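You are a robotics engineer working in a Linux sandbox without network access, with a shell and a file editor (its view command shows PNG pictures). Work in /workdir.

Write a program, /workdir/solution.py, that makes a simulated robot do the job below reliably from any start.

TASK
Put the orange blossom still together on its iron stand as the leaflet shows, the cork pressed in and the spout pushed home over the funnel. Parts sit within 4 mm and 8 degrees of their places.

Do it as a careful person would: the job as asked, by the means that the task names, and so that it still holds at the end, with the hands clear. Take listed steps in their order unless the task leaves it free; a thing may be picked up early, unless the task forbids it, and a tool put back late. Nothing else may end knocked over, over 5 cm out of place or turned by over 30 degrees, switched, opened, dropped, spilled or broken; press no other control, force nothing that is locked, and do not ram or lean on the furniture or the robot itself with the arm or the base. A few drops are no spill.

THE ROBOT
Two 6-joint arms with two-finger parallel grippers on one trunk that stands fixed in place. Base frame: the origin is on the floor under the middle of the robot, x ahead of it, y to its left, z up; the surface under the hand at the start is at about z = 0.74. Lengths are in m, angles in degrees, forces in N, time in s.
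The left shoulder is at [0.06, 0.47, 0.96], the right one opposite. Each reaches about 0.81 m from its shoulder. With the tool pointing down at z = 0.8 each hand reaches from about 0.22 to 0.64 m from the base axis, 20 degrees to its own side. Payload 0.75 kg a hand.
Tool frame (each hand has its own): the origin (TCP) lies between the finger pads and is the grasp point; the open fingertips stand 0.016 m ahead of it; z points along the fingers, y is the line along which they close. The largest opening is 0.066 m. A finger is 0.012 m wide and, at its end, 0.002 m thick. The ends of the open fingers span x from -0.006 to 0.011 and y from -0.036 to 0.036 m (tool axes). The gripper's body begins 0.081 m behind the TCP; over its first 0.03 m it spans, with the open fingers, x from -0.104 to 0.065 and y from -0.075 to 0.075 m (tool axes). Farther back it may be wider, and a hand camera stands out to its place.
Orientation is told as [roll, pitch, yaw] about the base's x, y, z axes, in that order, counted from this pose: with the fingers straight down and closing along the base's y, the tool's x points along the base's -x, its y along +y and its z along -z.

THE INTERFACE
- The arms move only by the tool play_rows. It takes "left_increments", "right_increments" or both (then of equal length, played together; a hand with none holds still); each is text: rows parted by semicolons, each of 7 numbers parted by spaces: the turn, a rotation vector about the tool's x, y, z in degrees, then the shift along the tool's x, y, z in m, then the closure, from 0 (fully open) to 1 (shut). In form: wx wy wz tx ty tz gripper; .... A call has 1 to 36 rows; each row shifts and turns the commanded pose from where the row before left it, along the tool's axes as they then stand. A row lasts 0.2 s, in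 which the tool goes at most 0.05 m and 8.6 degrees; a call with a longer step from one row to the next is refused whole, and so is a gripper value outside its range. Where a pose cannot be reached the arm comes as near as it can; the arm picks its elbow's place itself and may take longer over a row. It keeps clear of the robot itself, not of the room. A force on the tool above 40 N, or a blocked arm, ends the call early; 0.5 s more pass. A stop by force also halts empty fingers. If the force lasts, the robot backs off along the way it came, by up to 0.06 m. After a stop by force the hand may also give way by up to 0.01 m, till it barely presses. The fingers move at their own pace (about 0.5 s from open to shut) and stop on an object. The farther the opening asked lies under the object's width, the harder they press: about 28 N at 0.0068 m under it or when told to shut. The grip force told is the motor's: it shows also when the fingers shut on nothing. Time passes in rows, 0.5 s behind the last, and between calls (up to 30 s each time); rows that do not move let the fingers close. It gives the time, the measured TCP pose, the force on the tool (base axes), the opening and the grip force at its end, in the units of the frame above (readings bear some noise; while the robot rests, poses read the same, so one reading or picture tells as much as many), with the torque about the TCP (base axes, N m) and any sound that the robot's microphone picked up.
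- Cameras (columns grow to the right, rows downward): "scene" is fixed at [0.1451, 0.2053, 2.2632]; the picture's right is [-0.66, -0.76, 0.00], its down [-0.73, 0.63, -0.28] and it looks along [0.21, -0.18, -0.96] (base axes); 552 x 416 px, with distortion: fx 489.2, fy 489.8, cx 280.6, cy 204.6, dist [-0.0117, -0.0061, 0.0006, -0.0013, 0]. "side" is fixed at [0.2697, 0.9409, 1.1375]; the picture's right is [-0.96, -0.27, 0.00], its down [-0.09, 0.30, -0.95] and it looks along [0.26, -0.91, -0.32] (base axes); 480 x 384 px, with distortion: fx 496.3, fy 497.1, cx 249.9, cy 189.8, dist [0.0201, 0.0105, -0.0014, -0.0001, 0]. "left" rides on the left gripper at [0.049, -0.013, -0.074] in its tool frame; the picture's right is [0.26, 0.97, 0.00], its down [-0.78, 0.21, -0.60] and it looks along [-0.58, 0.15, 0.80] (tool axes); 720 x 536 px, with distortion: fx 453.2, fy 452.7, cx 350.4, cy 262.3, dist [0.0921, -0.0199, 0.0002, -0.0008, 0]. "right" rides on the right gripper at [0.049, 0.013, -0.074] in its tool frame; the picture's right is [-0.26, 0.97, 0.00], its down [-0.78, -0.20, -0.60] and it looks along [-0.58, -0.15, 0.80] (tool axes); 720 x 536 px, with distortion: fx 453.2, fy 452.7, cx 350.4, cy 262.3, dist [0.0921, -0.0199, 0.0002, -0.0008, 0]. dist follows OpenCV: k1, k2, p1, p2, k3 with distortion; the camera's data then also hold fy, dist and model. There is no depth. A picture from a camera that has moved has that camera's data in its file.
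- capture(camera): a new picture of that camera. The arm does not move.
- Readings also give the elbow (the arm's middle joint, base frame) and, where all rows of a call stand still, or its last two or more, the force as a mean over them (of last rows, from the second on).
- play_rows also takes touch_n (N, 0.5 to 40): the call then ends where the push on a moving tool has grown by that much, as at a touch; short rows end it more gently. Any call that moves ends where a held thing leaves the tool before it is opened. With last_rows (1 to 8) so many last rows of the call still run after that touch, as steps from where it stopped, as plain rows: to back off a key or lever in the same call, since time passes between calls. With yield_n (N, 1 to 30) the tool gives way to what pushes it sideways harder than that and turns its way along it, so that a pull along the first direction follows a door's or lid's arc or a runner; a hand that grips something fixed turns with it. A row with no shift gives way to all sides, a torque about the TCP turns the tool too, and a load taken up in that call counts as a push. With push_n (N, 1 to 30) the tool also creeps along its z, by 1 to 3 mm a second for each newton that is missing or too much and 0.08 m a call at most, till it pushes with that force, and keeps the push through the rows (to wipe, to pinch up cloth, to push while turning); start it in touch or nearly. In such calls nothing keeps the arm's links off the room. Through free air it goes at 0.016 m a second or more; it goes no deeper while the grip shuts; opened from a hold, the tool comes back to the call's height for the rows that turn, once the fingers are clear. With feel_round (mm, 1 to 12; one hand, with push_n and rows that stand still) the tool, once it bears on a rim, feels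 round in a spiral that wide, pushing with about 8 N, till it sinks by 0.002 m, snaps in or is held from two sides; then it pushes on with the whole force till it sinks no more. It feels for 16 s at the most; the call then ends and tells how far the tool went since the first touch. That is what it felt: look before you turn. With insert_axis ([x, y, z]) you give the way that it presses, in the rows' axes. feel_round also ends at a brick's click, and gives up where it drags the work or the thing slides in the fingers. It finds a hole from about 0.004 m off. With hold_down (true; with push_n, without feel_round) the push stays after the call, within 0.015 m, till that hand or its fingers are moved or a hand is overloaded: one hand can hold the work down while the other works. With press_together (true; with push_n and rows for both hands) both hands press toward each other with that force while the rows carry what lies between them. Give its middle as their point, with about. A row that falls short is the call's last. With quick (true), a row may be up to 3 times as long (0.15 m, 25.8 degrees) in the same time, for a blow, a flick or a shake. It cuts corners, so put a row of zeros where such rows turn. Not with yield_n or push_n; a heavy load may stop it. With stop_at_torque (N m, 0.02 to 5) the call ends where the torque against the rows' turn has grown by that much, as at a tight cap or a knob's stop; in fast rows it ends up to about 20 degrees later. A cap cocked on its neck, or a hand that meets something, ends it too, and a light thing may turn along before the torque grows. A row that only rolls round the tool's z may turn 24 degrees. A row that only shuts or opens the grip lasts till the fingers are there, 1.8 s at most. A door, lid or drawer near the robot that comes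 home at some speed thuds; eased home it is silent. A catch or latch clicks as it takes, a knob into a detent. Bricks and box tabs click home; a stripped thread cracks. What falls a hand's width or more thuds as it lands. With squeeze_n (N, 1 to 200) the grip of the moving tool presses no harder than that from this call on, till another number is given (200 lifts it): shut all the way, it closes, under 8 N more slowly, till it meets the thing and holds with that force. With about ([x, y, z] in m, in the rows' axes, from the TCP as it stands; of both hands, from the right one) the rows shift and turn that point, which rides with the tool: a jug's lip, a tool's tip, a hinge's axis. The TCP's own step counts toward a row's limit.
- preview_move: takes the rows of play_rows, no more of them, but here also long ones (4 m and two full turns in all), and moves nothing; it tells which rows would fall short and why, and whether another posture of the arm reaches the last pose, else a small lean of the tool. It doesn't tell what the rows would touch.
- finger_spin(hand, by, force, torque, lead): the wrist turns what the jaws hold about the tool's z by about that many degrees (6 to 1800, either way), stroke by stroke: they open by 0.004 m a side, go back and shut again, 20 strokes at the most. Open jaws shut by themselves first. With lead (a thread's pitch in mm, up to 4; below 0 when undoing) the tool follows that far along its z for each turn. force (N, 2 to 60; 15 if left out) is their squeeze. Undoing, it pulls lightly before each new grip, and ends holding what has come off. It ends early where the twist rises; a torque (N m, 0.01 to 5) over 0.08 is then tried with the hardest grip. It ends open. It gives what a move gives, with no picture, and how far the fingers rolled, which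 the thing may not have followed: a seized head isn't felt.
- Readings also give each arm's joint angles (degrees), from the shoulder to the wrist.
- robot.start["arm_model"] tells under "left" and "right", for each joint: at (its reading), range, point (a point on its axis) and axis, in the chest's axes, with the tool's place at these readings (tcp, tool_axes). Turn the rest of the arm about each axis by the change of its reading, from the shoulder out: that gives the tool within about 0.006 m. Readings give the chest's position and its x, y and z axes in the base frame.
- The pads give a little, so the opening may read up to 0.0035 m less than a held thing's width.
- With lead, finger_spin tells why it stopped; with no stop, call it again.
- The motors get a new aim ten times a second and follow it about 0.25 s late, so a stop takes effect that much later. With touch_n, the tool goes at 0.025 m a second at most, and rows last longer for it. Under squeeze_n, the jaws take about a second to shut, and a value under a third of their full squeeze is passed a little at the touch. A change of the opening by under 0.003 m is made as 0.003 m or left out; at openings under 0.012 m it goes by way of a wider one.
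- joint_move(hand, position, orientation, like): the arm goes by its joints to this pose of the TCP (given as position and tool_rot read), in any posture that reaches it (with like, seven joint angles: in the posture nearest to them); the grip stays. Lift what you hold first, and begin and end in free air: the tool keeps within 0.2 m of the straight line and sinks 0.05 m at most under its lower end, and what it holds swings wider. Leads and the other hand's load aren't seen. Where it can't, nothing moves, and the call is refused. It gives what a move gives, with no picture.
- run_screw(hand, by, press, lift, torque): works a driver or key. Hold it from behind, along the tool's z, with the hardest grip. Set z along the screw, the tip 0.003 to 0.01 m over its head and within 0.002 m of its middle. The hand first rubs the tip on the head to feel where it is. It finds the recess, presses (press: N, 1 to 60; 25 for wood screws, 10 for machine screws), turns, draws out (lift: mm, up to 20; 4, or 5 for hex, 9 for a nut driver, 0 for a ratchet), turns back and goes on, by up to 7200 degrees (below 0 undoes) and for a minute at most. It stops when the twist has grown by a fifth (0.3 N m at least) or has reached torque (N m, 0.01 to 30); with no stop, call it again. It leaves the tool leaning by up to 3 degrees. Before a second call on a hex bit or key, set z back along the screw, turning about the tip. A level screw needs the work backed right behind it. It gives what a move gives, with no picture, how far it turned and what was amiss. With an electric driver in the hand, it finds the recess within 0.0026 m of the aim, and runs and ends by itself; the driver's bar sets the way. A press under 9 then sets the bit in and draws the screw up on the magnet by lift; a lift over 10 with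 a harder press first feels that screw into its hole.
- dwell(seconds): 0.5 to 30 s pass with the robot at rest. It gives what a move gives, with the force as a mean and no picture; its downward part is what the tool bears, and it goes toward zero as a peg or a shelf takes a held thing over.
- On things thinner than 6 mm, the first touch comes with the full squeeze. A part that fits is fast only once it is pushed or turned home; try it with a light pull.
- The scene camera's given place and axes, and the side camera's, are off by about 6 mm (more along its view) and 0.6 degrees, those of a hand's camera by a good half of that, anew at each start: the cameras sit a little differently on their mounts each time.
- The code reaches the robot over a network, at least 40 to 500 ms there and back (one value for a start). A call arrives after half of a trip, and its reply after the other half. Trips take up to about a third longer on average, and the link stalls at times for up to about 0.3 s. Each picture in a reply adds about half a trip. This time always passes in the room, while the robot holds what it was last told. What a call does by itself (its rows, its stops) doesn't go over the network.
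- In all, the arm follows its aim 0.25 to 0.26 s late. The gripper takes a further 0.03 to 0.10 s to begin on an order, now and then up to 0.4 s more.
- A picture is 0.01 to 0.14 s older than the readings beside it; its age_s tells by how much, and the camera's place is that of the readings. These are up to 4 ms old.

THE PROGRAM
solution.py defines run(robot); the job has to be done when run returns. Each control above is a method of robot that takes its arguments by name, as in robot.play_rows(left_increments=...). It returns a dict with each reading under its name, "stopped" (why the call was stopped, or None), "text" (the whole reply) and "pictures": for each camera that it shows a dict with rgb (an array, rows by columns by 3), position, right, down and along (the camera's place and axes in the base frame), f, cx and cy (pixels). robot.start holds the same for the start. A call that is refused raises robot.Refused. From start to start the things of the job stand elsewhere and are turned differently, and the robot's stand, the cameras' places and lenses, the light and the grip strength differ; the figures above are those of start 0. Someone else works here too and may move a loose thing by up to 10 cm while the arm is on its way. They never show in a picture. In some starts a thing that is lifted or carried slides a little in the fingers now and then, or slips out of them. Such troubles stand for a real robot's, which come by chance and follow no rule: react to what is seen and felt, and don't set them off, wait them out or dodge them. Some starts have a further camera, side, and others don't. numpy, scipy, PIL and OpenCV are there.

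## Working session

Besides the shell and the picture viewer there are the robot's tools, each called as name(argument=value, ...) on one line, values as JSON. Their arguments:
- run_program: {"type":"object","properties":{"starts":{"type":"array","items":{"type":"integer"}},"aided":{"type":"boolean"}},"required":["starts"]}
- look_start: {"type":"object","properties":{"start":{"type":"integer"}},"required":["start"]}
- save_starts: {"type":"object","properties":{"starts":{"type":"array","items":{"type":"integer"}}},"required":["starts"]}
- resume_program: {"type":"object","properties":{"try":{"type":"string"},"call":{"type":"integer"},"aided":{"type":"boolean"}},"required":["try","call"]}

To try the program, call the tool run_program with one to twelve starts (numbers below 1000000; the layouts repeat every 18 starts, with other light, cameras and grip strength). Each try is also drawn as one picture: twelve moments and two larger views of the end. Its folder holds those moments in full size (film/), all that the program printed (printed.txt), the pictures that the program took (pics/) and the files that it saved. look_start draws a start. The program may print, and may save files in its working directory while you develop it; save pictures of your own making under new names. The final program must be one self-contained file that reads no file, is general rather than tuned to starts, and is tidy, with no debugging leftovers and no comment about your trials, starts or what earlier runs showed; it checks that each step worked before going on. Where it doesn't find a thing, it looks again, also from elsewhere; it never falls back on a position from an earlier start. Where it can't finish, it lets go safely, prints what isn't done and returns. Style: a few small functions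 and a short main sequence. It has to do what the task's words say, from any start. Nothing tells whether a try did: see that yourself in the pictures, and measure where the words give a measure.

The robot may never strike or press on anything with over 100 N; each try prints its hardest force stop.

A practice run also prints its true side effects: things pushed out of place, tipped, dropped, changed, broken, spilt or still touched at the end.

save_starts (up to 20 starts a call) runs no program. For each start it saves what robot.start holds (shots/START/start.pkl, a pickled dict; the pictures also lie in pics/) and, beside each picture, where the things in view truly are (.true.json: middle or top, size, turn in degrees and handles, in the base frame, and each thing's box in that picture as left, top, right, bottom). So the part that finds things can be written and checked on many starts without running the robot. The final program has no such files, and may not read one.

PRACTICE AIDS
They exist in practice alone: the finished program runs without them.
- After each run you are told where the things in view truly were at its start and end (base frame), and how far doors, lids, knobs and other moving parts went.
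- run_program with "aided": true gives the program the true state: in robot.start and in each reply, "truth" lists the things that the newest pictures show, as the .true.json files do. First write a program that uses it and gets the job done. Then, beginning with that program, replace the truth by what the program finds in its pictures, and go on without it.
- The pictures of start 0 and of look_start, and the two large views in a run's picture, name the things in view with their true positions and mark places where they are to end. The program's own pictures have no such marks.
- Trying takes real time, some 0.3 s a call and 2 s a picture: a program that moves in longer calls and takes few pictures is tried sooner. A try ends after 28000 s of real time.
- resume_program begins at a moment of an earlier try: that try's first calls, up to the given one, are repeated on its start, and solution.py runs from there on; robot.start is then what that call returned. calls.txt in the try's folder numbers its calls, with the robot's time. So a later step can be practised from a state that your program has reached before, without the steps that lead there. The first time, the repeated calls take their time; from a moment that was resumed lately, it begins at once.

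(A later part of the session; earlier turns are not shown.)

```bash
cd /workdir && cat src/e_view.py src/f_arm.py
```

```text
# ---------------------------------------------------------------- fitting shapes to pictures

def tones(rgb):
    """Redness, warmth and darkness of colours."""
    r, g, b = np.moveaxis(rgb, -1, 0)
    y = (r + g) / 2
    return np.stack([(r - g) / (r + g + 20), (y - b) / (y + b + 20), -np.log((r + g + b) / 3 + 12) / 2], -1)


def sample(image, pixels):
    pixels = np.float32(pixels)
    return cv2.remap(image, pixels[..., 0], pixels[..., 1], cv2.INTER_LINEAR, borderMode=cv2.BORDER_REPLICATE)


class View:
    """A picture without distortion, and the lens that took it."""

    def __init__(self, picture, lens):
        self.lens, self.blurred = lens, {}
        self.K = np.array([[picture["f"], 0, picture["cx"]], [0, picture.get("fy", picture["f"]), picture["cy"]], [0, 0, 1]])
        self.size = np.array(picture["rgb"].shape[1::-1])
        maps = cv2.initUndistortRectifyMap(self.K, np.array(picture.get("dist", np.zeros(5)), float), None, self.K,
                                           tuple(self.size), cv2.CV_32FC1)
        rgb = cv2.remap(np.float32(picture["rgb"]), *maps, cv2.INTER_CUBIC, borderMode=cv2.BORDER_REPLICATE)
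        self.rgb = np.maximum(cv2.GaussianBlur(rgb, (0, 0), 0.6), 0)

    @property
    def eye(self):
        return self.lens.at[:3, 3]

    def tones(self, blur):
        if blur not in self.blurred:
            self.blurred[blur] = cv2.GaussianBlur(tones(self.rgb), (0, 0), blur)
        return self.blurred[blur]

    def project(self, points):
        p = apply(inv(self.lens.at), points) @ self.K.T
        return p[..., :2] / np.maximum(p[..., 2:], 1e-3)

    def rays(self, pixels):
        return unit(np.c_[pixels, np.ones(len(pixels))] @ np.linalg.inv(self.K).T) @ self.lens.at[:3, :3].T

    def inside(self, pixels, margin=8):
        return ((pixels > margin) & (pixels < self.size - 1 - margin)).all(-1)

    def cast(self, things, pixels):
        """Distance and material of the nearest of the things at each pixel."""
        eye, rays = self.eye, self.rays(pixels)
        far, stuff = np.array([thing.cast(eye, rays) for thing in things]).swapaxes(0, 1)
        return far.min(0), np.where(np.isfinite(far.min(0)), stuff[far.argmin(0), np.arange(len(pixels))], BACKGROUND).astype(int)


class Edges:
    """Points on the edges of a thing that a view should show, with the step of tones due at each."""

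    def __init__(self, view, thing, others=(), apart=4):
        self.view, self.thing = view, thing
        eye = apply(inv(thing.at), view.eye)
        self.local = thing.shape.edges(eye, max(1, round(1000 * apart * norm(thing.shape.middle - eye) / view.K[0, 0])))
        whole = len(self.local)
        self.local = self.local[view.inside(view.project(self.points()))]
        proud = self.points() + 0.0003 * self.turned(6)
        everything = [thing, *(other for other in others if other is not thing)]
        self.local = self.local[view.cast(everything, view.project(proud))[0] > np.linalg.norm(proud - view.eye, axis=1) - 0.0005]
        pixels, normals = self.pixels()
        before, after = view.cast(everything, np.vstack([pixels - normals, pixels + normals]))[1].reshape(2, -1)
        usable = (np.maximum(before, after) != BACKGROUND) & (np.maximum(before, after) != UNKNOWN)
        self.local, self.due = self.local[usable], (LOOKS[after] - LOOKS[before])[usable]
        self.weights = np.minimum(np.linalg.norm(self.due, axis=1) + 0.15, 0.6)
        self.length, self.share = apart * len(self.local), len(self.local) / max(whole, 1)

    def turned(self, column):
        return self.local[:, column:column + 3] @ self.thing.at[:3, :3].T

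    def points(self):
        return apply(self.thing.at, self.local[:, :3])

    def pixels(self):
        """Where the points fall in the picture, and the edges' normals there."""
        points = self.points()
        pixels = self.view.project(points)
        along = unit(self.view.project(points + 1e-4 * self.turned(3)) - pixels)
        return pixels, np.c_[along[:, 1], -along[:, 0]]

    def merit(self, step):
        """How well steps of tones (points x trials x 3) match those that are due, from 0 to 1."""
        size = np.linalg.norm(self.due, axis=1)[:, None]
        matched = np.clip(np.einsum("nkc,nc->nk", step, unit(self.due)) / (0.6 * size + 1e-6), 0, 1)
        contrast, known = (step * step).sum(2), np.minimum(size / 0.18, 1)
        return known * matched + (1 - known) * 0.8 * contrast / (contrast + 0.05 ** 2)

    def search(self, reach):
        """For each point, the steps of colour within reach pixels across its edge: where, and how fitting."""
        pixels, normals = self.pixels()
        steps = np.arange(-reach - 2, reach + 3)
        lines = pixels[:, None] + steps[:, None] * normals[:, None]
        along = np.c_[-normals[:, 1], normals[:, 0]][:, None]
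        rgb = sum(sample(self.view.rgb, lines + d * along) for d in (-1.5, 0, 1.5)) / 3
        slope = np.linalg.norm(rgb[:, 2:] - rgb[:, :-2], axis=2)
        a, b, c = slope[:, :-2], slope[:, 1:-1], slope[:, 2:]
        offset = steps[2:-2] + np.clip((a - c) / (2 * (a - 2 * b + c) - 1e-6), -.5, .5)
        tone = tones(rgb)
        merit = self.merit(tone[:, 4:] - tone[:, :-4]) * (b >= a) * (b > c) * b / (b + 3)
        return pixels[:, None] + offset[..., None] * normals[:, None], merit

    def pulls(self, places, merit, width):
        """Each point's distance (pixels) to the steps found near it, and the trust in that."""
        pixels, normals = self.pixels()
        gaps = np.einsum("nkc,nc->nk", places - pixels[:, None], normals)
        weights = merit ** 2 * np.exp(-0.5 * (gaps / width) ** 2)
        total = weights.sum(1)
        return (weights * gaps).sum(1) / (total + 1e-9), total / (total + 0.1)

    def shifts(self, reach, count):
        """The best few shifts (pixels) that lay the points on fitting steps of colour, and their scores."""
        pixels, normals = self.pixels()
        blur = max(1, round(reach / 16))
        line = np.arange(-reach, reach + 1e-6, 1.5 * blur)
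        trials = np.c_[*grid(line, line)]
        before, after = (sample(self.view.tones(blur), pixels[:, None] + trials + d * blur * normals[:, None]) for d in (-1.5, 1.5))
        score = np.float32(self.weights @ self.merit(after - before) / self.weights.sum())
        peaks = np.flatnonzero(score >= cv2.dilate(score.reshape(len(line), -1), np.ones((5, 5), np.uint8)).ravel())
        return [(score[i], trials[i]) for i in peaks[np.argsort(-score[peaks])[:count]]]

    def slopes(self):
        """How each state of the filter moves each point across its edge, in pixels."""
        lens, points = self.view.lens, self.points()
        x, y, z = apply(inv(lens.at), points).T
        n = self.pixels()[1] * np.diag(self.view.K)[:2]
        push = (np.c_[n, -(n[:, 0] * x + n[:, 1] * y) / z] / z[:, None]) @ lens.at[:3, :3].T
        return (np.c_[push, np.cross(self.turned(0), push)] @ self.thing.slopes()
                - np.c_[push, np.cross(points - lens.at[:3, 3], push)] @ lens.slopes())

    def vagueness(self):
        """By how many pixels the points may lie off."""
        J = self.slopes()
        return float(np.sqrt(np.percentile(((J @ self.thing.doubt.P) * J).sum(1), 90)))

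    def agreement(self):
        """The share of the edges that the picture bears out."""
        return float(self.weights @ self.pulls(*self.search(3), 1.2)[1] / self.weights.sum()) if self.length else 0.0


def refine(view, thing, others, widest, shift=None):
    """Corrects all poses till the thing's edges lie on those in the picture; gives their agreement."""
    doubt = thing.doubt
    moved, P = np.zeros(len(doubt.P)), doubt.P

    def pull(edges, gaps, weights):
        J = edges.slopes()
        A = (J.T * weights) @ J
        after = np.linalg.solve(np.eye(len(moved)) + doubt.P @ A, doubt.P)
        step = after @ (J.T @ (weights * gaps) + A @ moved) - moved
        doubt.correct(step)
        moved[:] += step
        return (after + after.T) / 2

    for width in [w for w in (11, 7, 4.5, 3, 1.8, 1.1) if w <= max(widest, 1.8)]:
        edges = Edges(view, thing, others, max(4, 1.5 * width))
        if shift is not None:
            pull(edges, edges.pixels()[1] @ shift, np.full(len(edges.local), 0.02))
            edges, shift = Edges(view, thing, others, max(4, 1.5 * width)), None
        if len(edges.local) < 4:
            return 0.0
        steps = edges.search(int(2 * width + 1))
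        for _ in range(3):
            gaps, trust = edges.pulls(*steps, width)
            P = pull(edges, gaps, trust / (width + 0.7) ** 2)
    surprise = moved @ np.linalg.solve(doubt.P + 1e-12 * np.eye(len(moved)), moved)
    doubt.P = P
    return edges.agreement() - 0.004 * max(0, surprise - 25)


def track(view, thing, others):
    """Fits a thing that should be about where it is thought to be; gives the agreement of the best fit."""
    edges, doubt = Edges(view, thing, others, 7), thing.doubt
    if not edges.length:
        return 0.0
    vague = edges.vagueness()
    trials = [(min(2.5 * vague, 11), None)]
    if vague > 4:
        trials += [(7, shift) for _, shift in edges.shifts(min(2.5 * vague, 70), 2)]
    before, fits = doubt.save(), []
    for widest, shift in trials:
        doubt.restore(before)
        fits.append((refine(view, thing, others, widest, shift), doubt.save()))
    score, after = max(fits, key=lambda fit: fit[0])
    doubt.restore(after if score > FAIR else before)
    return score


# ---------------------------------------------------------------- the arms

WIDEST = 0.066
PLAY = np.array([0.12, 0.8, 0.3, 0.15, 0.15, 0.15])   # degrees that friction holds each joint off its command
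WOBBLE = spread(1.5, 0.4)                             # what the joints' offsets leave unexplained


def read_pose(reply, name):
    R = Rotation.from_euler("xyz", reply[name + "_tool_rot"], degrees=True).as_matrix()
    return pose(reply[name + "_position"], R @ np.diag([-1.0, 1, -1]))


class Arm:
    """An arm with its hand and camera. It is steered in true joint angles, with friction and sag made up for."""

    def __init__(self, doubt, name, side, reply):
        self.name, self.side, self.joints = name, side, Joints(doubt, side)
        self.tool = Thing(doubt, self.joints, unsure=WOBBLE)
        self.lens = Thing(doubt, self.tool, camera_mount(side), spread(3, 0.3))
        self.fingers = [Thing(doubt, self.tool, shape=Shape(finger(way))) for way in (1, -1)]
        self.aim, self.sag, self.slack = read_pose(reply, name), np.zeros(6), np.zeros(6)
        self.opening, self.held = WIDEST, None
        self.joints.read = joints_for(side, self.aim)
        self.read(reply)

    def read(self, reply):
        before = self.joints.at
        self.joints.read, self.gap = joints_for(self.side, read_pose(reply, self.name)), reply[self.name + "_finger_gap"]
        step = change(before, self.joints.at)
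        kept = np.exp(-norm(step[:3]) / 0.4 - norm(step[3:]) / 2)
        self.tool.local = nudged(UPRIGHT, kept * change(UPRIGHT, self.tool.local))
        self.tool.loosen(WOBBLE * np.sqrt(1 - kept ** 2), kept)
        for jaw, way in zip(self.fingers, (1, -1)):
            jaw.put(self.tool, pose((0, way * self.gap / 2, 0)), spread((0, 0.2, 0), 0))

    def solve(self, tools):
        """The joint angles that put the tool at these poses."""
        return joints_for(self.side, inv(self.joints.parent.at) @ tools @ inv(self.tool.local))

    def leeway(self, angles):
        """By how many degrees the joints keep within their limits."""
        return np.minimum(angles - LOWEST, HIGHEST - angles).min(-1)

    def balls(self, angles, gap, load=None):
        """The balls that fill hand and forearm, then points of a load: their places, radii and the room wanted."""
        poses = self.joints.parent.at @ links(self.side, angles)
        hand = hand_balls(self.side, gap)
        if load is not None:
            hand = np.vstack([hand, np.c_[load, np.zeros(len(load)), np.full(len(load), 0.012)]])
        places = np.concatenate([apply(poses[..., 6, :, :] @ self.tool.local, hand[:, :3]),
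                                 apply(poses[..., 2, :, :], FOREARM_BALLS[:, :3])], -2)
        return places, *np.vstack([hand, FOREARM_BALLS])[:, 3:].T

    def bulk(self):
        """The arm as it stands, without its fingers: rows of x, y, z and radius."""
        places, radii, _ = self.balls(self.joints.angles, self.gap)
        return np.c_[places, radii][FINGER_BALLS:]

    def commands(self, path):
        """The poses to command for a path of joint angles."""
        commands = []
        for before, angles in zip([self.joints.angles, *path], path):
            self.slack = np.clip(self.slack + (angles - before) / 0.05, -1, 1)
            commands.append(angles - self.joints.local + self.sag + PLAY * self.slack)
        return links(self.side, np.array(commands))[:, 6]

    def rows(self, commands):
        rows = []
        for command in commands:
            step = change(UPRIGHT, inv(self.aim) @ command)
            self.aim = command
            rows.append(" ".join(f"{v:.6f}" for v in (*np.degrees(step[3:]), *step[:3], 1 - self.opening / WIDEST)))
        return rows

    def line(self, tool, pace=0.01):
        """Joint angles along the straight way to a pose, at most pace metres apart."""
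        step = change(self.tool.at, tool)
        count = int(max(norm(step[:3]), norm(step[3:]) * 0.2) / pace) + 1
        return self.solve(between(self.tool.at, tool, np.arange(1, count + 1) / count))


def in_short_steps(starts, paths):
    """Paths of poses of equal length, with more poses put in wherever a step of one is too long for a row."""
    longer = [[] for _ in paths]
    for poses in zip(*paths):
        steps = [change(a, b) for a, b in zip(starts, poses)]
        count = int(max(max(norm(s[:3]) / 0.045, np.degrees(norm(s[3:])) / 8) for s in steps)) + 1
        for path, a, b in zip(longer, starts, poses):
            path.extend(between(a, b, np.arange(1, count + 1) / count))
        starts = poses
    return longer
```

```bash
cd /workdir && cat src/g_bench.py src/h_find.py src/i_plan.py
```

```text
# ---------------------------------------------------------------- the robot at its table

FAIR = 0.4                                          # the least agreement of edges that counts as a sighting
FAR = 0.70                                          # the leaflet and the wall stand beyond this x
LEVERS = np.radians([0.6, 0.6, 0.45, 0.3, 0.3, 0.3])   # about how far a degree of each joint carries the hand


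class Room:
    """What an arm has to keep clear of: the table, the parts on it and perhaps the other arm."""

    def __init__(self, bench, skip=(), arm=None):
        skins = [part.skin() for part in bench.parts.values() if part not in skip]
        self.tree = cKDTree(np.vstack(skins))
        self.floor = TABLE + (0 if bench.surveyed else 0.12)
        self.arm = np.c_[*arm.balls(arm.joints.angles, arm.gap)[:2]][np.r_[:FINGER_BALLS:4, FINGER_BALLS:FINGER_BALLS + 19]] if arm else None

    def around(self, places, radii):
        """The free distance round each ball."""
        free = np.minimum(self.tree.query(places, distance_upper_bound=0.1)[0], places[..., 2] - self.floor)
        if self.arm is not None:
            gaps = cdist(places.reshape(-1, 3), self.arm[:, :3]) - self.arm[:, 3]
            free = np.minimum(free, gaps.min(1).reshape(free.shape))
        return free - radii


class Bench:
    """The robot, and all that it knows of its arms and the things before it."""

    def __init__(self, robot):
        self.robot, self.doubt, self.surveyed = robot, Doubt(), False
        self.arms = [Arm(self.doubt, name, side, robot.start) for name, side in (("left", 1), ("right", -1))]
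        self.parts = {name: Part(self.doubt, name) for name in KINDS}

    def other(self, arm):
        return self.arms[arm is self.arms[0]]

    def play(self, paths, **options):
        """Runs the arms along paths of joint angles, one row for each."""
        commands = in_short_steps([arm.aim for arm in paths], [arm.commands(path) for arm, path in paths.items()])
        for first in range(0, len(commands[0]), 36):
            rows = {arm.name + "_increments": "; ".join(arm.rows(c[first:first + 36])) for arm, c in zip(paths, commands)}
            reply = self.robot.play_rows(**rows, **options)
            for arm in self.arms:
                arm.read(reply)
            cut_short = reply["stopped"] or next((key for key in reply if "out of reach" in key), None)
            if cut_short:
                for arm in paths:
                    arm.aim = read_pose(reply, arm.name)
                raise Trouble(f"the arm stopped ({cut_short})")

    def follow(self, arm, path):
        """A move through free air, which also teaches how far the joints sag."""
        self.play({arm: path})
        arm.sag = np.clip(arm.sag + path[-1] - arm.joints.angles, -4, 4)

    def move(self, arm, tool, within=0.001, pace=0.01):
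        """Goes straight to a pose and makes up for what is missing."""
        for _ in range(5):
            path = arm.line(tool, pace)
            if arm.leeway(path).min() < -3:
                raise Trouble("a pose is out of reach")
            self.follow(arm, path)
            off = change(arm.tool.at, tool)
            if max(norm(off[:3]), 0.1 * norm(off[3:])) < within:
                return

    def grip(self, arm, opening, **options):
        arm.opening = min(opening, WIDEST)
        self.play({arm: [arm.joints.angles] * 4}, **options)

    def travel(self, arm, tool):
        """Goes to a pose by the shortest way that keeps well clear of everything."""
        start, end = arm.joints.angles, arm.solve(tool)
        room = Room(self, [arm.held], self.other(arm))
        load = None if arm.held is None else apply(arm.held.local, thinned(arm.held.shape.skin, 0.02))
        places, radii, _ = arm.balls(np.array([start, end]), arm.gap, load)
        least, far = min(0.012, room.around(places, radii).min() - 0.003), max(FAR, (places[..., 0] + radii).max())
        best = (np.inf, None)
        for corners in sorted(detours(arm, start, end), key=length):
            if length(corners) >= best[0]:
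                break
            places = arm.balls(strung(corners, 0.015), arm.gap, load)[0]
            free = room.around(places, radii).min(1)
            beyond = np.maximum((places[..., 0] + radii).max(1) - far, 0)
            cost = length(corners) + 4 * np.maximum(0.04 - free, 0).sum() + 4 * beyond.sum()
            if free.min() > least and cost < best[0]:
                best = (cost, corners)
        if best[1] is None:
            raise Trouble(f"the {arm.name} arm has no free way")
        self.follow(arm, strung(best[1], 0.035 if arm.held is None else 0.025, pause=2))

    def park(self, arm):
        home = pose((0.32, 0.47 * arm.side, 1.1)) @ pointing(0, 10)
        if norm(change(arm.tool.at, home)[:3]) > 0.04:
            self.travel(arm, home)

    def viewpoint(self, arm, point, reach, steepness, shun=()):
        """A tool pose from which the camera sees a point from about that far and steeply, and not from shunned bearings."""
        bearing, slope, far, spin = grid(range(-135, 136, 15), range(10, 81, 10), reach * np.array([.8, 1, 1.25, 1.6, 2]), range(-90, 91, 30))
        sight = arm.lens.local @ frame((0, -0.2, 1))
        sight = frame(sight[:3, 2], p=sight[:3, 3])
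        eyes = pose(point) @ pointing(bearing, 90 - slope, spin) @ mm(0, 0, -1000 * far)
        angles = arm.solve(eyes @ inv(sight))
        cost = abs(slope - steepness) / 25 + 2.5 * abs(np.log(far / reach)) + abs(spin) / 120
        cost += abs((angles - arm.joints.angles) * LEVERS).max(1) / 2 + np.maximum(15 - arm.leeway(angles), 0) / 15
        cost += sum(np.maximum(60 - abs(wrap(bearing - b)), 0) / 25 for b in shun)
        chosen = [i for i in np.argsort(cost) if arm.leeway(angles[i]) > 2][:400]
        room = Room(self, [], self.other(arm))
        places, radii, _ = arm.balls(angles[chosen], WIDEST)
        free = (room.around(places, radii).min(1) > 0.035) & ((places[..., 0] + radii).max(1) < FAR)
        lines = point + unit(eyes[chosen, :3, 3] - point)[:, None] * np.linspace(0.11, 0.8 * reach, 8)[:, None]
        cost = cost[chosen] + np.maximum(0.04 - room.around(lines, 0).min(1), 0) / 0.015
        if not free.any():
            raise Trouble(f"the {arm.name} camera has no free view")
        best = np.array(chosen)[free][cost[free].argmin()]
        return eyes[best] @ inv(sight), bearing[best]

    def watch(self, arm, point, reach=0.24, steepness=30, shun=()):
        """Takes the camera to look at a point; gives the bearing along which it looks."""
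        tool, bearing = self.viewpoint(arm, point, reach, steepness, shun)
        arm.opening = WIDEST
        self.travel(arm, tool)
        return bearing

    def scenery(self, arm):
        """All that may show in the arm's camera."""
        parts = [part for part in self.parts.values() if not part.lost]
        return [*parts, *self.arms[0].fingers, *self.arms[1].fingers, Balls(self.other(arm).bulk())]

    def look(self, arm, picture=None):
        """Takes a picture and fits all known things that show in it, the plainest first; gives the view and their agreement."""
        view = View(picture or self.robot.capture(camera=arm.name)["pictures"][arm.name], arm.lens)
        scenery = self.scenery(arm)
        for part in self.parts.values():
            part.loosen(spread(0.1, 0.05))
        shown = {thing: Edges(view, thing, scenery, 7) for thing in scenery[:-1] if thing not in arm.fingers}
        view.scores = {}
        for thing in sorted(shown, key=lambda t: -shown[t].weights.sum()):
            if shown[thing].length > 70 and shown[thing].share > 0.12:
                view.scores[thing] = track(view, thing, scenery), shown[thing].share
        return view

    def calibrate(self, arm):
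        """Finds how the camera sits on the hand, from the open fingers in its picture."""
        view = View(self.robot.capture(camera=arm.name)["pictures"][arm.name], arm.lens)
        jaws = Thing(self.doubt, arm.tool, shape=Shape(*(Prism(*(apply(jaw.local, end) for end in jaw.shape.prisms[0][:2]), HAND)
                                                         for jaw in arm.fingers)))
        return track(view, jaws, [])


def detours(arm, start, end):
    """Ways between two postures, as lists of corners: straight, or raised and drawn in on the way."""
    tools = links(arm.side, np.array([start, end]))[:, 6]
    inward = unit((shoulder(arm.side) - tools[:, :3, 3]) * (1, 1, 0))
    yield [start, end]
    for lift, pull in zip(*grid((0.04, 0.08, 0.13, 0.19, 0.26), (0, 0.07, 0.15))):
        first, second = np.clip(joints_for(arm.side, shifted(tools, lift * UP + pull * inward)), LOWEST, HIGHEST)
        yield from ([start, first, end], [start, second, end], [start, first, second, end])


def length(corners):
    return abs(np.diff(corners, axis=0) * LEVERS).max(1).sum()


def strung(corners, pace, pause=0):
    """Postures along the corners, pace metres apart, pausing at each."""
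    legs = [np.linspace(a, b, 2 + int(length([a, b]) / pace))[1:] for a, b in zip(corners, corners[1:])]
    return np.vstack([np.vstack([leg, *[leg[-1]] * pause]) for leg in legs])


# ---------------------------------------------------------------- finding things on the table

CELL = 0.004
CELLS = np.stack(np.meshgrid(np.arange(0.2, 0.9, CELL), np.arange(-0.76, 0.76, CELL), TABLE, indexing="ij"), -1)[:, :, 0]
SURE = 0.58   # the least agreement of edges on which a thing counts as found


class Search:
    """Looks in one view for parts whose place isn't known: first by their colour, then by their edges."""

    def __init__(self, view, scenery):
        self.view, self.scenery = view, scenery
        width, height = view.size // 4
        rows, columns = grid(range(height), range(width))
        hidden = np.isfinite(view.cast(scenery, 4.0 * np.c_[columns, rows] + 1.5)[0]).reshape(height, width)
        self.bare = 1 - cv2.resize(cv2.dilate(np.float32(hidden), None), tuple(view.size))
        tone, bare = self.from_above(0)
        bluish = tone[(bare > 0.5) & (tone[..., 0] < 0) & (tone[..., 1] < -0.01)]
        self.table = np.median(bluish, 0) if len(bluish) else np.zeros(3)

    def from_above(self, height):
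        """The tones on a level plane, and where it shows."""
        pixels = self.view.project(CELLS + height * UP)
        return sample(self.view.tones(1), pixels), sample(self.bare, pixels) * self.view.inside(pixels, 0)

    def likeness(self, tone, stuff):
        weights = np.array([1.3, 1, 0.4])
        off = np.linalg.norm((tone - self.table - FILLS[stuff]) * weights, axis=-1)
        width = 0.3 * np.linalg.norm(FILLS[stuff] * weights, axis=-1) + 0.04 + 0.04 * (stuff == BACKGROUND)
        return np.exp(-0.5 * (off / width) ** 2)

    def clues(self, shape, rest):
        """Where a patch of the shape's colour and size lies on the table: the best few places for its middle."""
        middle = apply(rest, shape.middle)
        radii = np.linalg.norm((apply(rest, shape.skin) - middle)[:, :2], axis=1) / CELL
        outer = np.percentile(radii, 90)
        line = np.arange(-int(1.2 * outer + 5), int(1.2 * outer + 5) + 1)
        r = np.hypot(*np.meshgrid(line, line))
        inside, border = (r > radii.min() - 0.5) & (r < outer), (r > 1.2 * outer + 1) & (r < line[-1])
        tone, bare = self.from_above(middle[2])
        stuff = (shape.prisms or shape.lathes)[0].stuff
        filled = cv2.filter2D(self.likeness(tone, stuff) * bare, -1, inside / inside.sum())
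        clear = cv2.filter2D(self.likeness(tone, BACKGROUND) * bare + 0.6 * (1 - bare), -1, border / border.sum())
        score = np.float32(filled * clear)
        peaks = np.flatnonzero((score > 0.08) & (score >= cv2.dilate(score, np.ones((len(line) // 2,) * 2, np.uint8))))
        return CELLS.reshape(-1, 3)[peaks[np.argsort(-score.ravel()[peaks])[:3]]] + middle[2] * UP

    def lay(self, part, lying, pixel):
        """Puts the part on the table, lying so, with its middle at that pixel."""
        middle, eye, ray = apply(lying, part.shape.middle), self.view.eye, self.view.rays(pixel[None])[0]
        unsure = spread((30, 30, 0.3), (0.2, 0.2, 20)) if part.shape.radius > 0.058 else spread((30, 30, 1.5), (2, 2, 20))
        part.put(None, shifted(lying, eye + ray * (TABLE + middle[2] - eye[2]) / ray[2] - middle), unsure)

    def guesses(self, part, rest, place):
        """The best few ways to lay the part near a place: (score, lying, pixel)."""
        steps = 1 if part.name not in OBLONG and abs(rest[2, 2]) > 0.99 else 24
        pixel, found = self.view.project(place), []
        reach = (0.3 * part.shape.radius + 0.006) * self.view.K[0, 0] / norm(place - self.view.eye)
        for lying in turn(2, np.arange(steps) * 360 / steps) @ rest:
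            self.lay(part, lying, pixel)
            edges = Edges(self.view, part, self.scenery, 4 + 60 * part.shape.radius)
            if edges.share > 0.25:
                found += [(score, lying, pixel + shift) for score, shift in edges.shifts(reach, 1 if steps > 1 else 2)]
        return sorted((guess for guess in found if guess[0] > 0.3), key=lambda guess: -guess[0])[:3]

    def swivel(self, part):
        """Turns a round part about its axis to where its fittings show."""
        def support(local):
            part.local = local
            edges = Edges(self.view, part, self.scenery, 3)
            return edges.weights @ (edges.pulls(*edges.search(4), 1.8)[1] - 0.5)
        part.local = max(part.local @ turn(2, np.arange(0, 360, 5)), key=support)
        part.loosen(spread(0, (0, 0, 5)))
        return refine(self.view, part, self.scenery, 4.5)

    def covering(self, part):
        """How much of the part shows, how well that has its colour, and how well its surroundings have the table's."""
        corners = self.view.project(part.skin())
        low, high = corners.min(0), corners.max(0)
        step = max((high - low).max() / 40, 1)
        pixels = np.stack(np.meshgrid(*(np.arange(a - 6 * step, b + 6 * step, step) for a, b in zip(low, high))), -1)
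        far, stuff = (x.reshape(pixels.shape[:2]) for x in self.view.cast([part], pixels.reshape(-1, 2)))
        hidden = self.view.cast(self.scenery, pixels.reshape(-1, 2))[0].reshape(far.shape)
        shown = self.view.inside(pixels) & (np.isinf(hidden) | (far < hidden))
        within = np.isfinite(far)
        around = cv2.dilate(np.uint8(within), None, iterations=5) > cv2.dilate(np.uint8(within), None)
        alike = self.likeness(sample(self.view.tones(1), pixels), stuff)
        return (shown[within].mean(), *((alike * (zone & shown)).sum() / ((zone & shown).sum() + 1) for zone in (within, around)))

    def fit(self, part, lying, pixel):
        """Fits the part from this start; gives how sure it is that the part lies there."""
        self.lay(part, lying, pixel)
        score = refine(self.view, part, self.scenery, 7)
        if score < FAIR:
            return 0
        shown, coloured, bare = self.covering(part)
        self.stats(part, score, shown, coloured, bare)
        enough = 0.55 if part.shape.radius > 0.058 else 0.85
        return score * min(1, shown / enough) ** 2 * min(1, coloured / 0.45) * min(1, bare / 0.6)

    def stats(self, *a): pass

    def find(self, parts):
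        """Places those of the parts that show, the surest and largest first."""
        doubt, tried = self.view.lens.doubt, []
        before = doubt.save()
        for part in parts:
            for rare, rest in enumerate(part.kind.rests):
                for _, lying, pixel in (guess for place in self.clues(part.shape, rest) for guess in self.guesses(part, rest, place)):
                    score = self.fit(part, lying, pixel) - 0.08 * rare
                    lying = turn(2, np.degrees(change(lying, part.at)[5])) @ lying
                    tried.append((score, part, lying, self.view.project(part.middle())))
                    doubt.restore(before)
        for score, part, lying, pixel in sorted(tried, key=lambda trial: -trial[0] - trial[1].shape.radius):
            if part.lost and score > SURE:
                before = doubt.save()
                part.lost = self.fit(part, lying, pixel) < SURE or any(overlap(part, other) for other in self.scenery)
                if part.lost:
                    doubt.restore(before)
                    continue
                if part.name == "cooler":
                    self.swivel(part)
                self.scenery.append(part)


def overlap(part, other):
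    """Whether two parts take up much the same room."""
    if not isinstance(other, Part) or norm(part.middle() - other.middle()) > part.shape.radius + other.shape.radius:
        return False
    small, large = sorted((part, other), key=lambda p: p.shape.radius)
    sides = ConvexHull(large.skin()).equations
    return ((small.skin() @ sides[:, :3].T + sides[:, 3]).max(1) < 0.002).mean() > 0.45


# ---------------------------------------------------------------- choosing grips

# One carry of a part: with which arm and grip, and to which pose on which support (None for the table).
Leg = namedtuple("Leg", "ease arm grip support local")
STANDOFF = mm(0, 0, -50)
TAKING, LEAVING = 0.028, 0.011   # how much wider than a part the fingers come and go
EASY, DOABLE = 0.75, 0.2


def ease_of(arm, tools, gap, room):
    """How comfortably the arm holds each of the poses: 1 with all room it wants, 0 or less if it can't."""
    angles = arm.solve(tools)
    ease = np.minimum(arm.leeway(angles) / 16 + 0.15, 1)
    able = ease > 0.1
    if able.any():
        places, radii, wanted = arm.balls(angles[able], gap)
        ease[able] = np.minimum(ease[able], (room.around(places, radii) / wanted).min(1))
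    return ease


class Planner:
    """Finds how a part gets to its seat: in one carry, or by way of a place on the table."""

    def __init__(self, bench, part):
        self.bench, self.part, self.grips = bench, part, part.kind.grips
        self.room = Room(bench, [part])
        self.turns = 1 if part.name in (*OBLONG, "cooler") else 36
        self.gaps = [min(part.kind.width / 1000 + more, WIDEST) for more in (TAKING, LEAVING)]
        own = cKDTree(part.shape.skin)
        self.clear = {}
        for arm in bench.arms:
            balls = hand_balls(arm.side, self.gaps[1])
            self.clear[arm] = ((own.query(apply(self.grips, balls[:, :3]))[0] - balls[:, 3]) / balls[:, 4]).min(1)
        self.taking = {arm: self.ease(arm, part.at, self.gaps[0], self.clear[arm] > DOABLE) for arm in bench.arms}

    def ease(self, arm, at, gap, usable, entry=mm(0, 0, 20)):
        """For each usable grip, the ease of coming to the part at this pose and of bringing it from its entry."""
        ease = np.where(usable, np.minimum(self.clear[arm], 1), -1.0)
        way = unit(entry[:3, 3]) * (norm(entry[:3, 3]) + 0.02)
        for tools in (shifted(at, 0.0015 * UP) @ self.grips, at @ self.grips @ STANDOFF, shifted(at, way) @ self.grips):
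            left = ease > 0.1
            ease[left] = np.minimum(ease[left], ease_of(arm, tools[left], gap, self.room))
        return ease

    def any_turn(self, ease):
        """Grips that differ only by a turn of a round part are as good as the best of them."""
        return np.tile(ease.reshape(self.turns, -1).max(0), self.turns)

    def leg(self, arm, taking, leaving, support, local):
        """The best carry by one arm, from the ease of each grip at both ends."""
        start = self.any_turn(taking)
        lean = 1 + ((support.at if support else UPRIGHT) @ local @ self.grips)[:, 2, 2]
        last = np.argmax(np.minimum(start, leaving) + 0.1 * (start + leaving) - 0.25 * lean)
        styles = len(taking) // self.turns
        first = last % styles + styles * np.argmax(taking[last % styles::styles])
        return Leg(min(start[last], leaving[last]), arm, self.grips[first], support, local @ self.grips[last] @ inv(self.grips[first]))

    def to_table(self, at):
        legs = [self.leg(arm, taking, self.ease(arm, at, self.gaps[1], self.any_turn(taking) > DOABLE), None, at)
                for arm, taking in self.taking.items()]
        return max(legs, key=lambda leg: leg.ease)

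    def places(self, keep_off=()):
        """Poses on free spots of the table, the nearest first."""
        part, reach = self.part, self.part.shape.radius
        spots = np.c_[*grid(np.arange(0.3, FAR - 0.04, 0.04), np.arange(-0.6, 0.6, 0.04))]
        taken = cKDTree(np.vstack([self.room.tree.data, *keep_off])[:, :2])
        free = taken.query(spots)[0] - reach
        inside = (spots @ self.bench.top[:, :2].T + self.bench.top[:, 2]).max(1) < -0.6 * reach
        cost = np.linalg.norm(spots - part.middle()[:2], axis=1) - 2 * np.minimum(free, 0.08)
        rests = part.kind.rests if part.name == "cork" else part.kind.rests[:1] if part.name != "spout" else []
        for i in [i for i in np.argsort(cost) if inside[i] and free[i] > 0.025]:
            for rest in rests:
                for yaw in range(0, 360, 30) if self.turns == 1 or abs(rest[2, 2]) < 0.99 else [0]:
                    yield pose((*spots[i], TABLE)) @ turn(2, yaw) @ rest

    def seating(self):
        """For each arm, the ease of each grip at the part's seat."""
        kind = self.part.kind
        at = self.bench.parts[kind.support].at @ kind.seat
        entry = pose(at[:3, :3] @ kind.entry[:3, 3])
        return {arm: self.ease(arm, at, self.gaps[1], self.clear[arm] > DOABLE, entry) for arm in self.bench.arms}

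    def plan(self):
        """The first carry of the easiest way to the seat."""
        support, seat, seating = self.bench.parts[self.part.kind.support], self.part.kind.seat, self.seating()
        best = max((self.leg(arm, self.taking[arm], seating[arm], support, seat) for arm in seating), key=lambda leg: leg.ease)
        limit = min(EASY, *(max(e.max() for e in ends.values()) for ends in (self.taking, seating))) - 0.3
        for at in itertools.islice(self.places(), 1500):
            if best.ease >= max(limit, DOABLE):
                break
            first = self.to_table(at)
            if first.ease - 0.3 > best.ease:
                second = max(self.leg(arm, self.ease(arm, at, self.gaps[0], self.any_turn(ease) > DOABLE), ease, support, seat).ease
                             for arm, ease in seating.items())
                if min(first.ease, second) - 0.3 > best.ease and min(first.ease, second) > DOABLE:
                    best = first._replace(ease=min(first.ease, second) - 0.3)
        return best
```

```bash
cd /workdir && for f in base draw fake replay x3 t24 t22; do echo "#### $f"; cat dev/$f.py; done; ls runs | tail -30
```

```text
#### base
import glob,pickle,json,time,os,sys
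exec(''.join(open(f).read() for f in sorted(glob.glob('/workdir/src/*.py'))))
exec(open('/workdir/dev/draw.py').read())
#### draw
TRUE_NAMES={'iron stand':'stand','copper boiler':'boiler','blossom pan':'pan','sieve disc':'sieve','cork ring':'ring','copper cooler':'cooler','copper lid':'lid','blossom water bottle':'bottle','tin funnel':'funnel','spout pipe':'spout','cork stopper':'cork','stopper block':'cork block','funnel block':'funnel block'}
CENTRES={'stand':(0,0,8.4),'boiler':(0,0,50),'pan':(0,0,36.5),'sieve':(0,0,15.5),'ring':(0,0,5),'cooler':(5,0,52.5),'lid':(0,0,25),'bottle':(0,0,52),'funnel':(0,0,23),'spout':(43,0,-10),'cork':(0,0,13.5),'cork block':(0,0,9),'funnel block':(0,0,11)}
def true_pose(name,t):
    c=np.array(t['centre']); Y=turn(2,t['yaw'])
    R=Y@turn(0,90) if name=='spout' else turn(0,180) if name=='cork' else turn(2,180)@turn(1,62) if t['tilt']>30 else Y
    return pose(c)@R@inv(mm(*CENTRES[name]))
def overlay(view,things,others,scale=1,rot=True):
    im=np.clip(255*(view.rgb/255)**0.75,0,255).astype(np.uint8)[:,:,::-1].copy()
    if scale!=1: im=cv2.resize(im,None,fx=scale,fy=scale,interpolation=cv2.INTER_CUBIC)
    for t in things:
        try: e=Edges(view,t,others,6/scale)
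        except Exception: continue
        if not e.length: continue
        tr=e.pulls(*e.search(3),1.2)[1]
        for p,g in zip(e.pixels()[0],tr):
            cv2.circle(im,tuple(np.round(((p+.5)*scale-.5)*16).astype(int)),14,(0,255,0) if g>0.4 else (255,0,255),-1,cv2.LINE_AA,4)
    return im[::-1,::-1].copy() if rot else im
def label(im,t,row=0):
    cv2.putText(im,t,(3,14+15*row),0,0.45,(0,0,0),3); cv2.putText(im,t,(3,14+15*row),0,0.45,(0,255,255),1); return im
def sheet(fn,ims,cols):
    H=max(i.shape[0] for i in ims); W=max(i.shape[1] for i in ims)
    ims=[cv2.copyMakeBorder(i,0,H-i.shape[0],0,W-i.shape[1],0) for i in ims]
    while len(ims)%cols: ims.append(np.zeros_like(ims[0]))
    cv2.imwrite(fn,np.vstack([np.hstack(ims[r:r+cols]) for r in range(0,len(ims),cols)]))
#### fake
class Fake:
    """kinematic stand-in for the robot"""
    class Refused(Exception): pass
    def __init__(s,n):
        s.start=pickle.load(open(f'/workdir/shots/{n}/start.pkl','rb')); s.T={h:read_pose(s.start,h) for h in('left','right')}; s.g={'left':0,'right':0}; s.calls=0; s.rows=0
        s.truth={TRUE_NAMES[t['name']]:t for f in glob.glob(f'/workdir/shots/{n}/pics/*.true.json') for t in json.load(open(f))['things'] if t['name'] in TRUE_NAMES}
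    def play_rows(s,**k):
        s.calls+=1
        for h in s.T:
            for r in k.get(h+'_increments','').split(';'):
                if r.strip():
                    v=np.array(r.split(),float); assert norm(v[:3])<=8.6 and norm(v[3:6])<=.05 and 0<=v[6]<=1,v
                    s.T[h]=s.T[h]@pose(v[3:6],Rotation.from_rotvec(v[:3],degrees=True).as_matrix()); s.g[h]=v[6]; s.rows+=1
        d={'stopped':None}
        for h,T in s.T.items():
            d[h+'_position']=T[:3,3]; d[h+'_tool_rot']=Rotation.from_matrix(T[:3,:3]@np.diag([-1.,1,-1])).as_euler('xyz',degrees=True); d[h+'_finger_gap']=0.066*(1-s.g[h])
        return d
def known(n):
    r=Fake(n); b=Bench(r); b.surveyed=True
    for k,t in r.truth.items(): p=b.parts[k]; p.put(None,true_pose(k,t),spread(1,1)); p.lost=False
    b.top=ConvexHull(np.vstack([p.skin() for p in b.parts.values()])[:,:2]).equations
    return b
#### replay
def survey_log(n):
    f=glob.glob(f'/workdir/runs/01[23]_start{n}/log.pkl')[0]
    start,log=pickle.load(open(f,'rb'))
    truth={TRUE_NAMES[t['name']]:t for f in glob.glob(f'/workdir/shots/{n%18}/pics/*.true.json') for t in json.load(open(f))['things'] if t['name'] in TRUE_NAMES}
    return start,log,truth
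class Tape:
    def __init__(s,start): s.start=start; s.pic=None
    def capture(s,camera): return s.pic
#### x3
import pickle
class Rec:
    def __init__(s,r): s.r=r; s.start=r.start; s.log=[]; s.Refused=r.Refused
    def __getattr__(s,n):
        def f(**k):
            d=getattr(s.r,n)(**k); s.log.append((n,k,d)); return d
        return f
def run(robot):
    r=Rec(robot); b=Bench(r)
    for a in b.arms: print(b.calibrate(a))
    for a in b.arms: b.park(a)
    for a in b.arms:
        for y in (0.48,0.24,0.02):
            b.watch(a,np.array([0.52,y*a.side,TABLE]),0.42,70); r.capture(camera=a.name)
        b.park(a)
    pickle.dump((robot.start,r.log),open('log.pkl','wb'))
#### t24
exec(open('/workdir/dev/base.py').read()); exec(open('/workdir/dev/fake.py').read())
for n in map(int,sys.argv[1:]):
    b=known(n); out=[]; t0=time.time()
    for name in ORDER:
        p=b.parts[name]; s=name[:4]
        for k in range(3):
            leg=Planner(b,p).plan(); T=(leg.support.at if leg.support else UPRIGHT)@leg.local@leg.grip
            s+=' %s%.2f/%d'%(leg.arm.name[0].upper(),leg.ease,round(angle(T[:3,2],-UP)))
            p.put(leg.support,leg.local,0)
            if leg.support: break
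        out.append(s)
    print(n,'%.0fs'%(time.time()-t0),' | '.join(out),flush=True)
#### t22
exec(open('/workdir/dev/base.py').read()); exec(open('/workdir/dev/replay.py').read())
np.set_printoptions(precision=2,suppress=True,linewidth=150)
ST=[]
def stats(self,part,*a): ST.append((part.name,norm((part.middle()-apply(true_pose(part.name,truth[part.name]),part.shape.middle)))<0.03,*a))
Search.stats=stats
for n in map(int,sys.argv[1:]):
    start,log,truth=survey_log(n); r=Tape(start); b=Bench(r); t0=time.time(); ims=[]; first={}
    for i,(f,k,d) in enumerate(log):
        if f=='play_rows':
            for a in b.arms: a.read(d)
        else:
            a=b.arms[k['camera']=='right']; r.pic=d
            if i<2: b.calibrate(a)
            v=b.look(a)
            for p,(sc,sh) in v.scores.items():
                if isinstance(p,Part) and sc<0.45 and sh>0.6: p.lost=True
            lost=[p for p in b.parts.values() if p.lost]
            Search(v,b.scenery(a)).find(lost)
            for p in lost:
                if not p.lost: first[p.name]=(len(ims),round(Edges(v,p,b.scenery(a)).agreement(),2))
            im=overlay(v,b.scenery(a)[:-1],b.scenery(a)); label(im,' '.join(p.name for p in lost if not p.lost)); ims.append(cv2.resize(im,None,fx=.62,fy=.62,interpolation=cv2.INTER_AREA))
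    sheet(f'v/s{n}.png',ims,4)
    E={k:(p.middle()-apply(true_pose(k,truth[k]),p.shape.middle))*1000 for k,p in b.parts.items() if not p.lost}; m=np.median(list(E.values()),0)
    Y={k:wrap(heading(b.parts[k].at[:3,0])-truth[k]['yaw']) for k in('stand','cooler','spout') if k in E}
    print(n,'%.0fs'%(time.time()-t0),'off',m,'lost',[k for k,p in b.parts.items() if p.lost],'BAD',{k:(first[k],round(norm(e-m))) for k,e in E.items() if norm(e-m)>10},{k:round(y) for k,y in Y.items() if abs(y)>3},'min',min((s,k) for k,(i,s) in first.items()),flush=True)
pickle.dump(ST,open(f'v/st{sys.argv[1]}.pkl','wb'))
006_start8
007_start26
007_start8
008_start10
008_start14
008_start5
008_start9
009_start13
009_start6
010_start1
010_start4
011_start1
012_start18
012_start19
012_start20
012_start21
012_start22
012_start23
012_start24
012_start25
012_start26
013_start27
013_start28
013_start29
013_start30
013_start31
013_start32
013_start33
013_start34
013_start35
```

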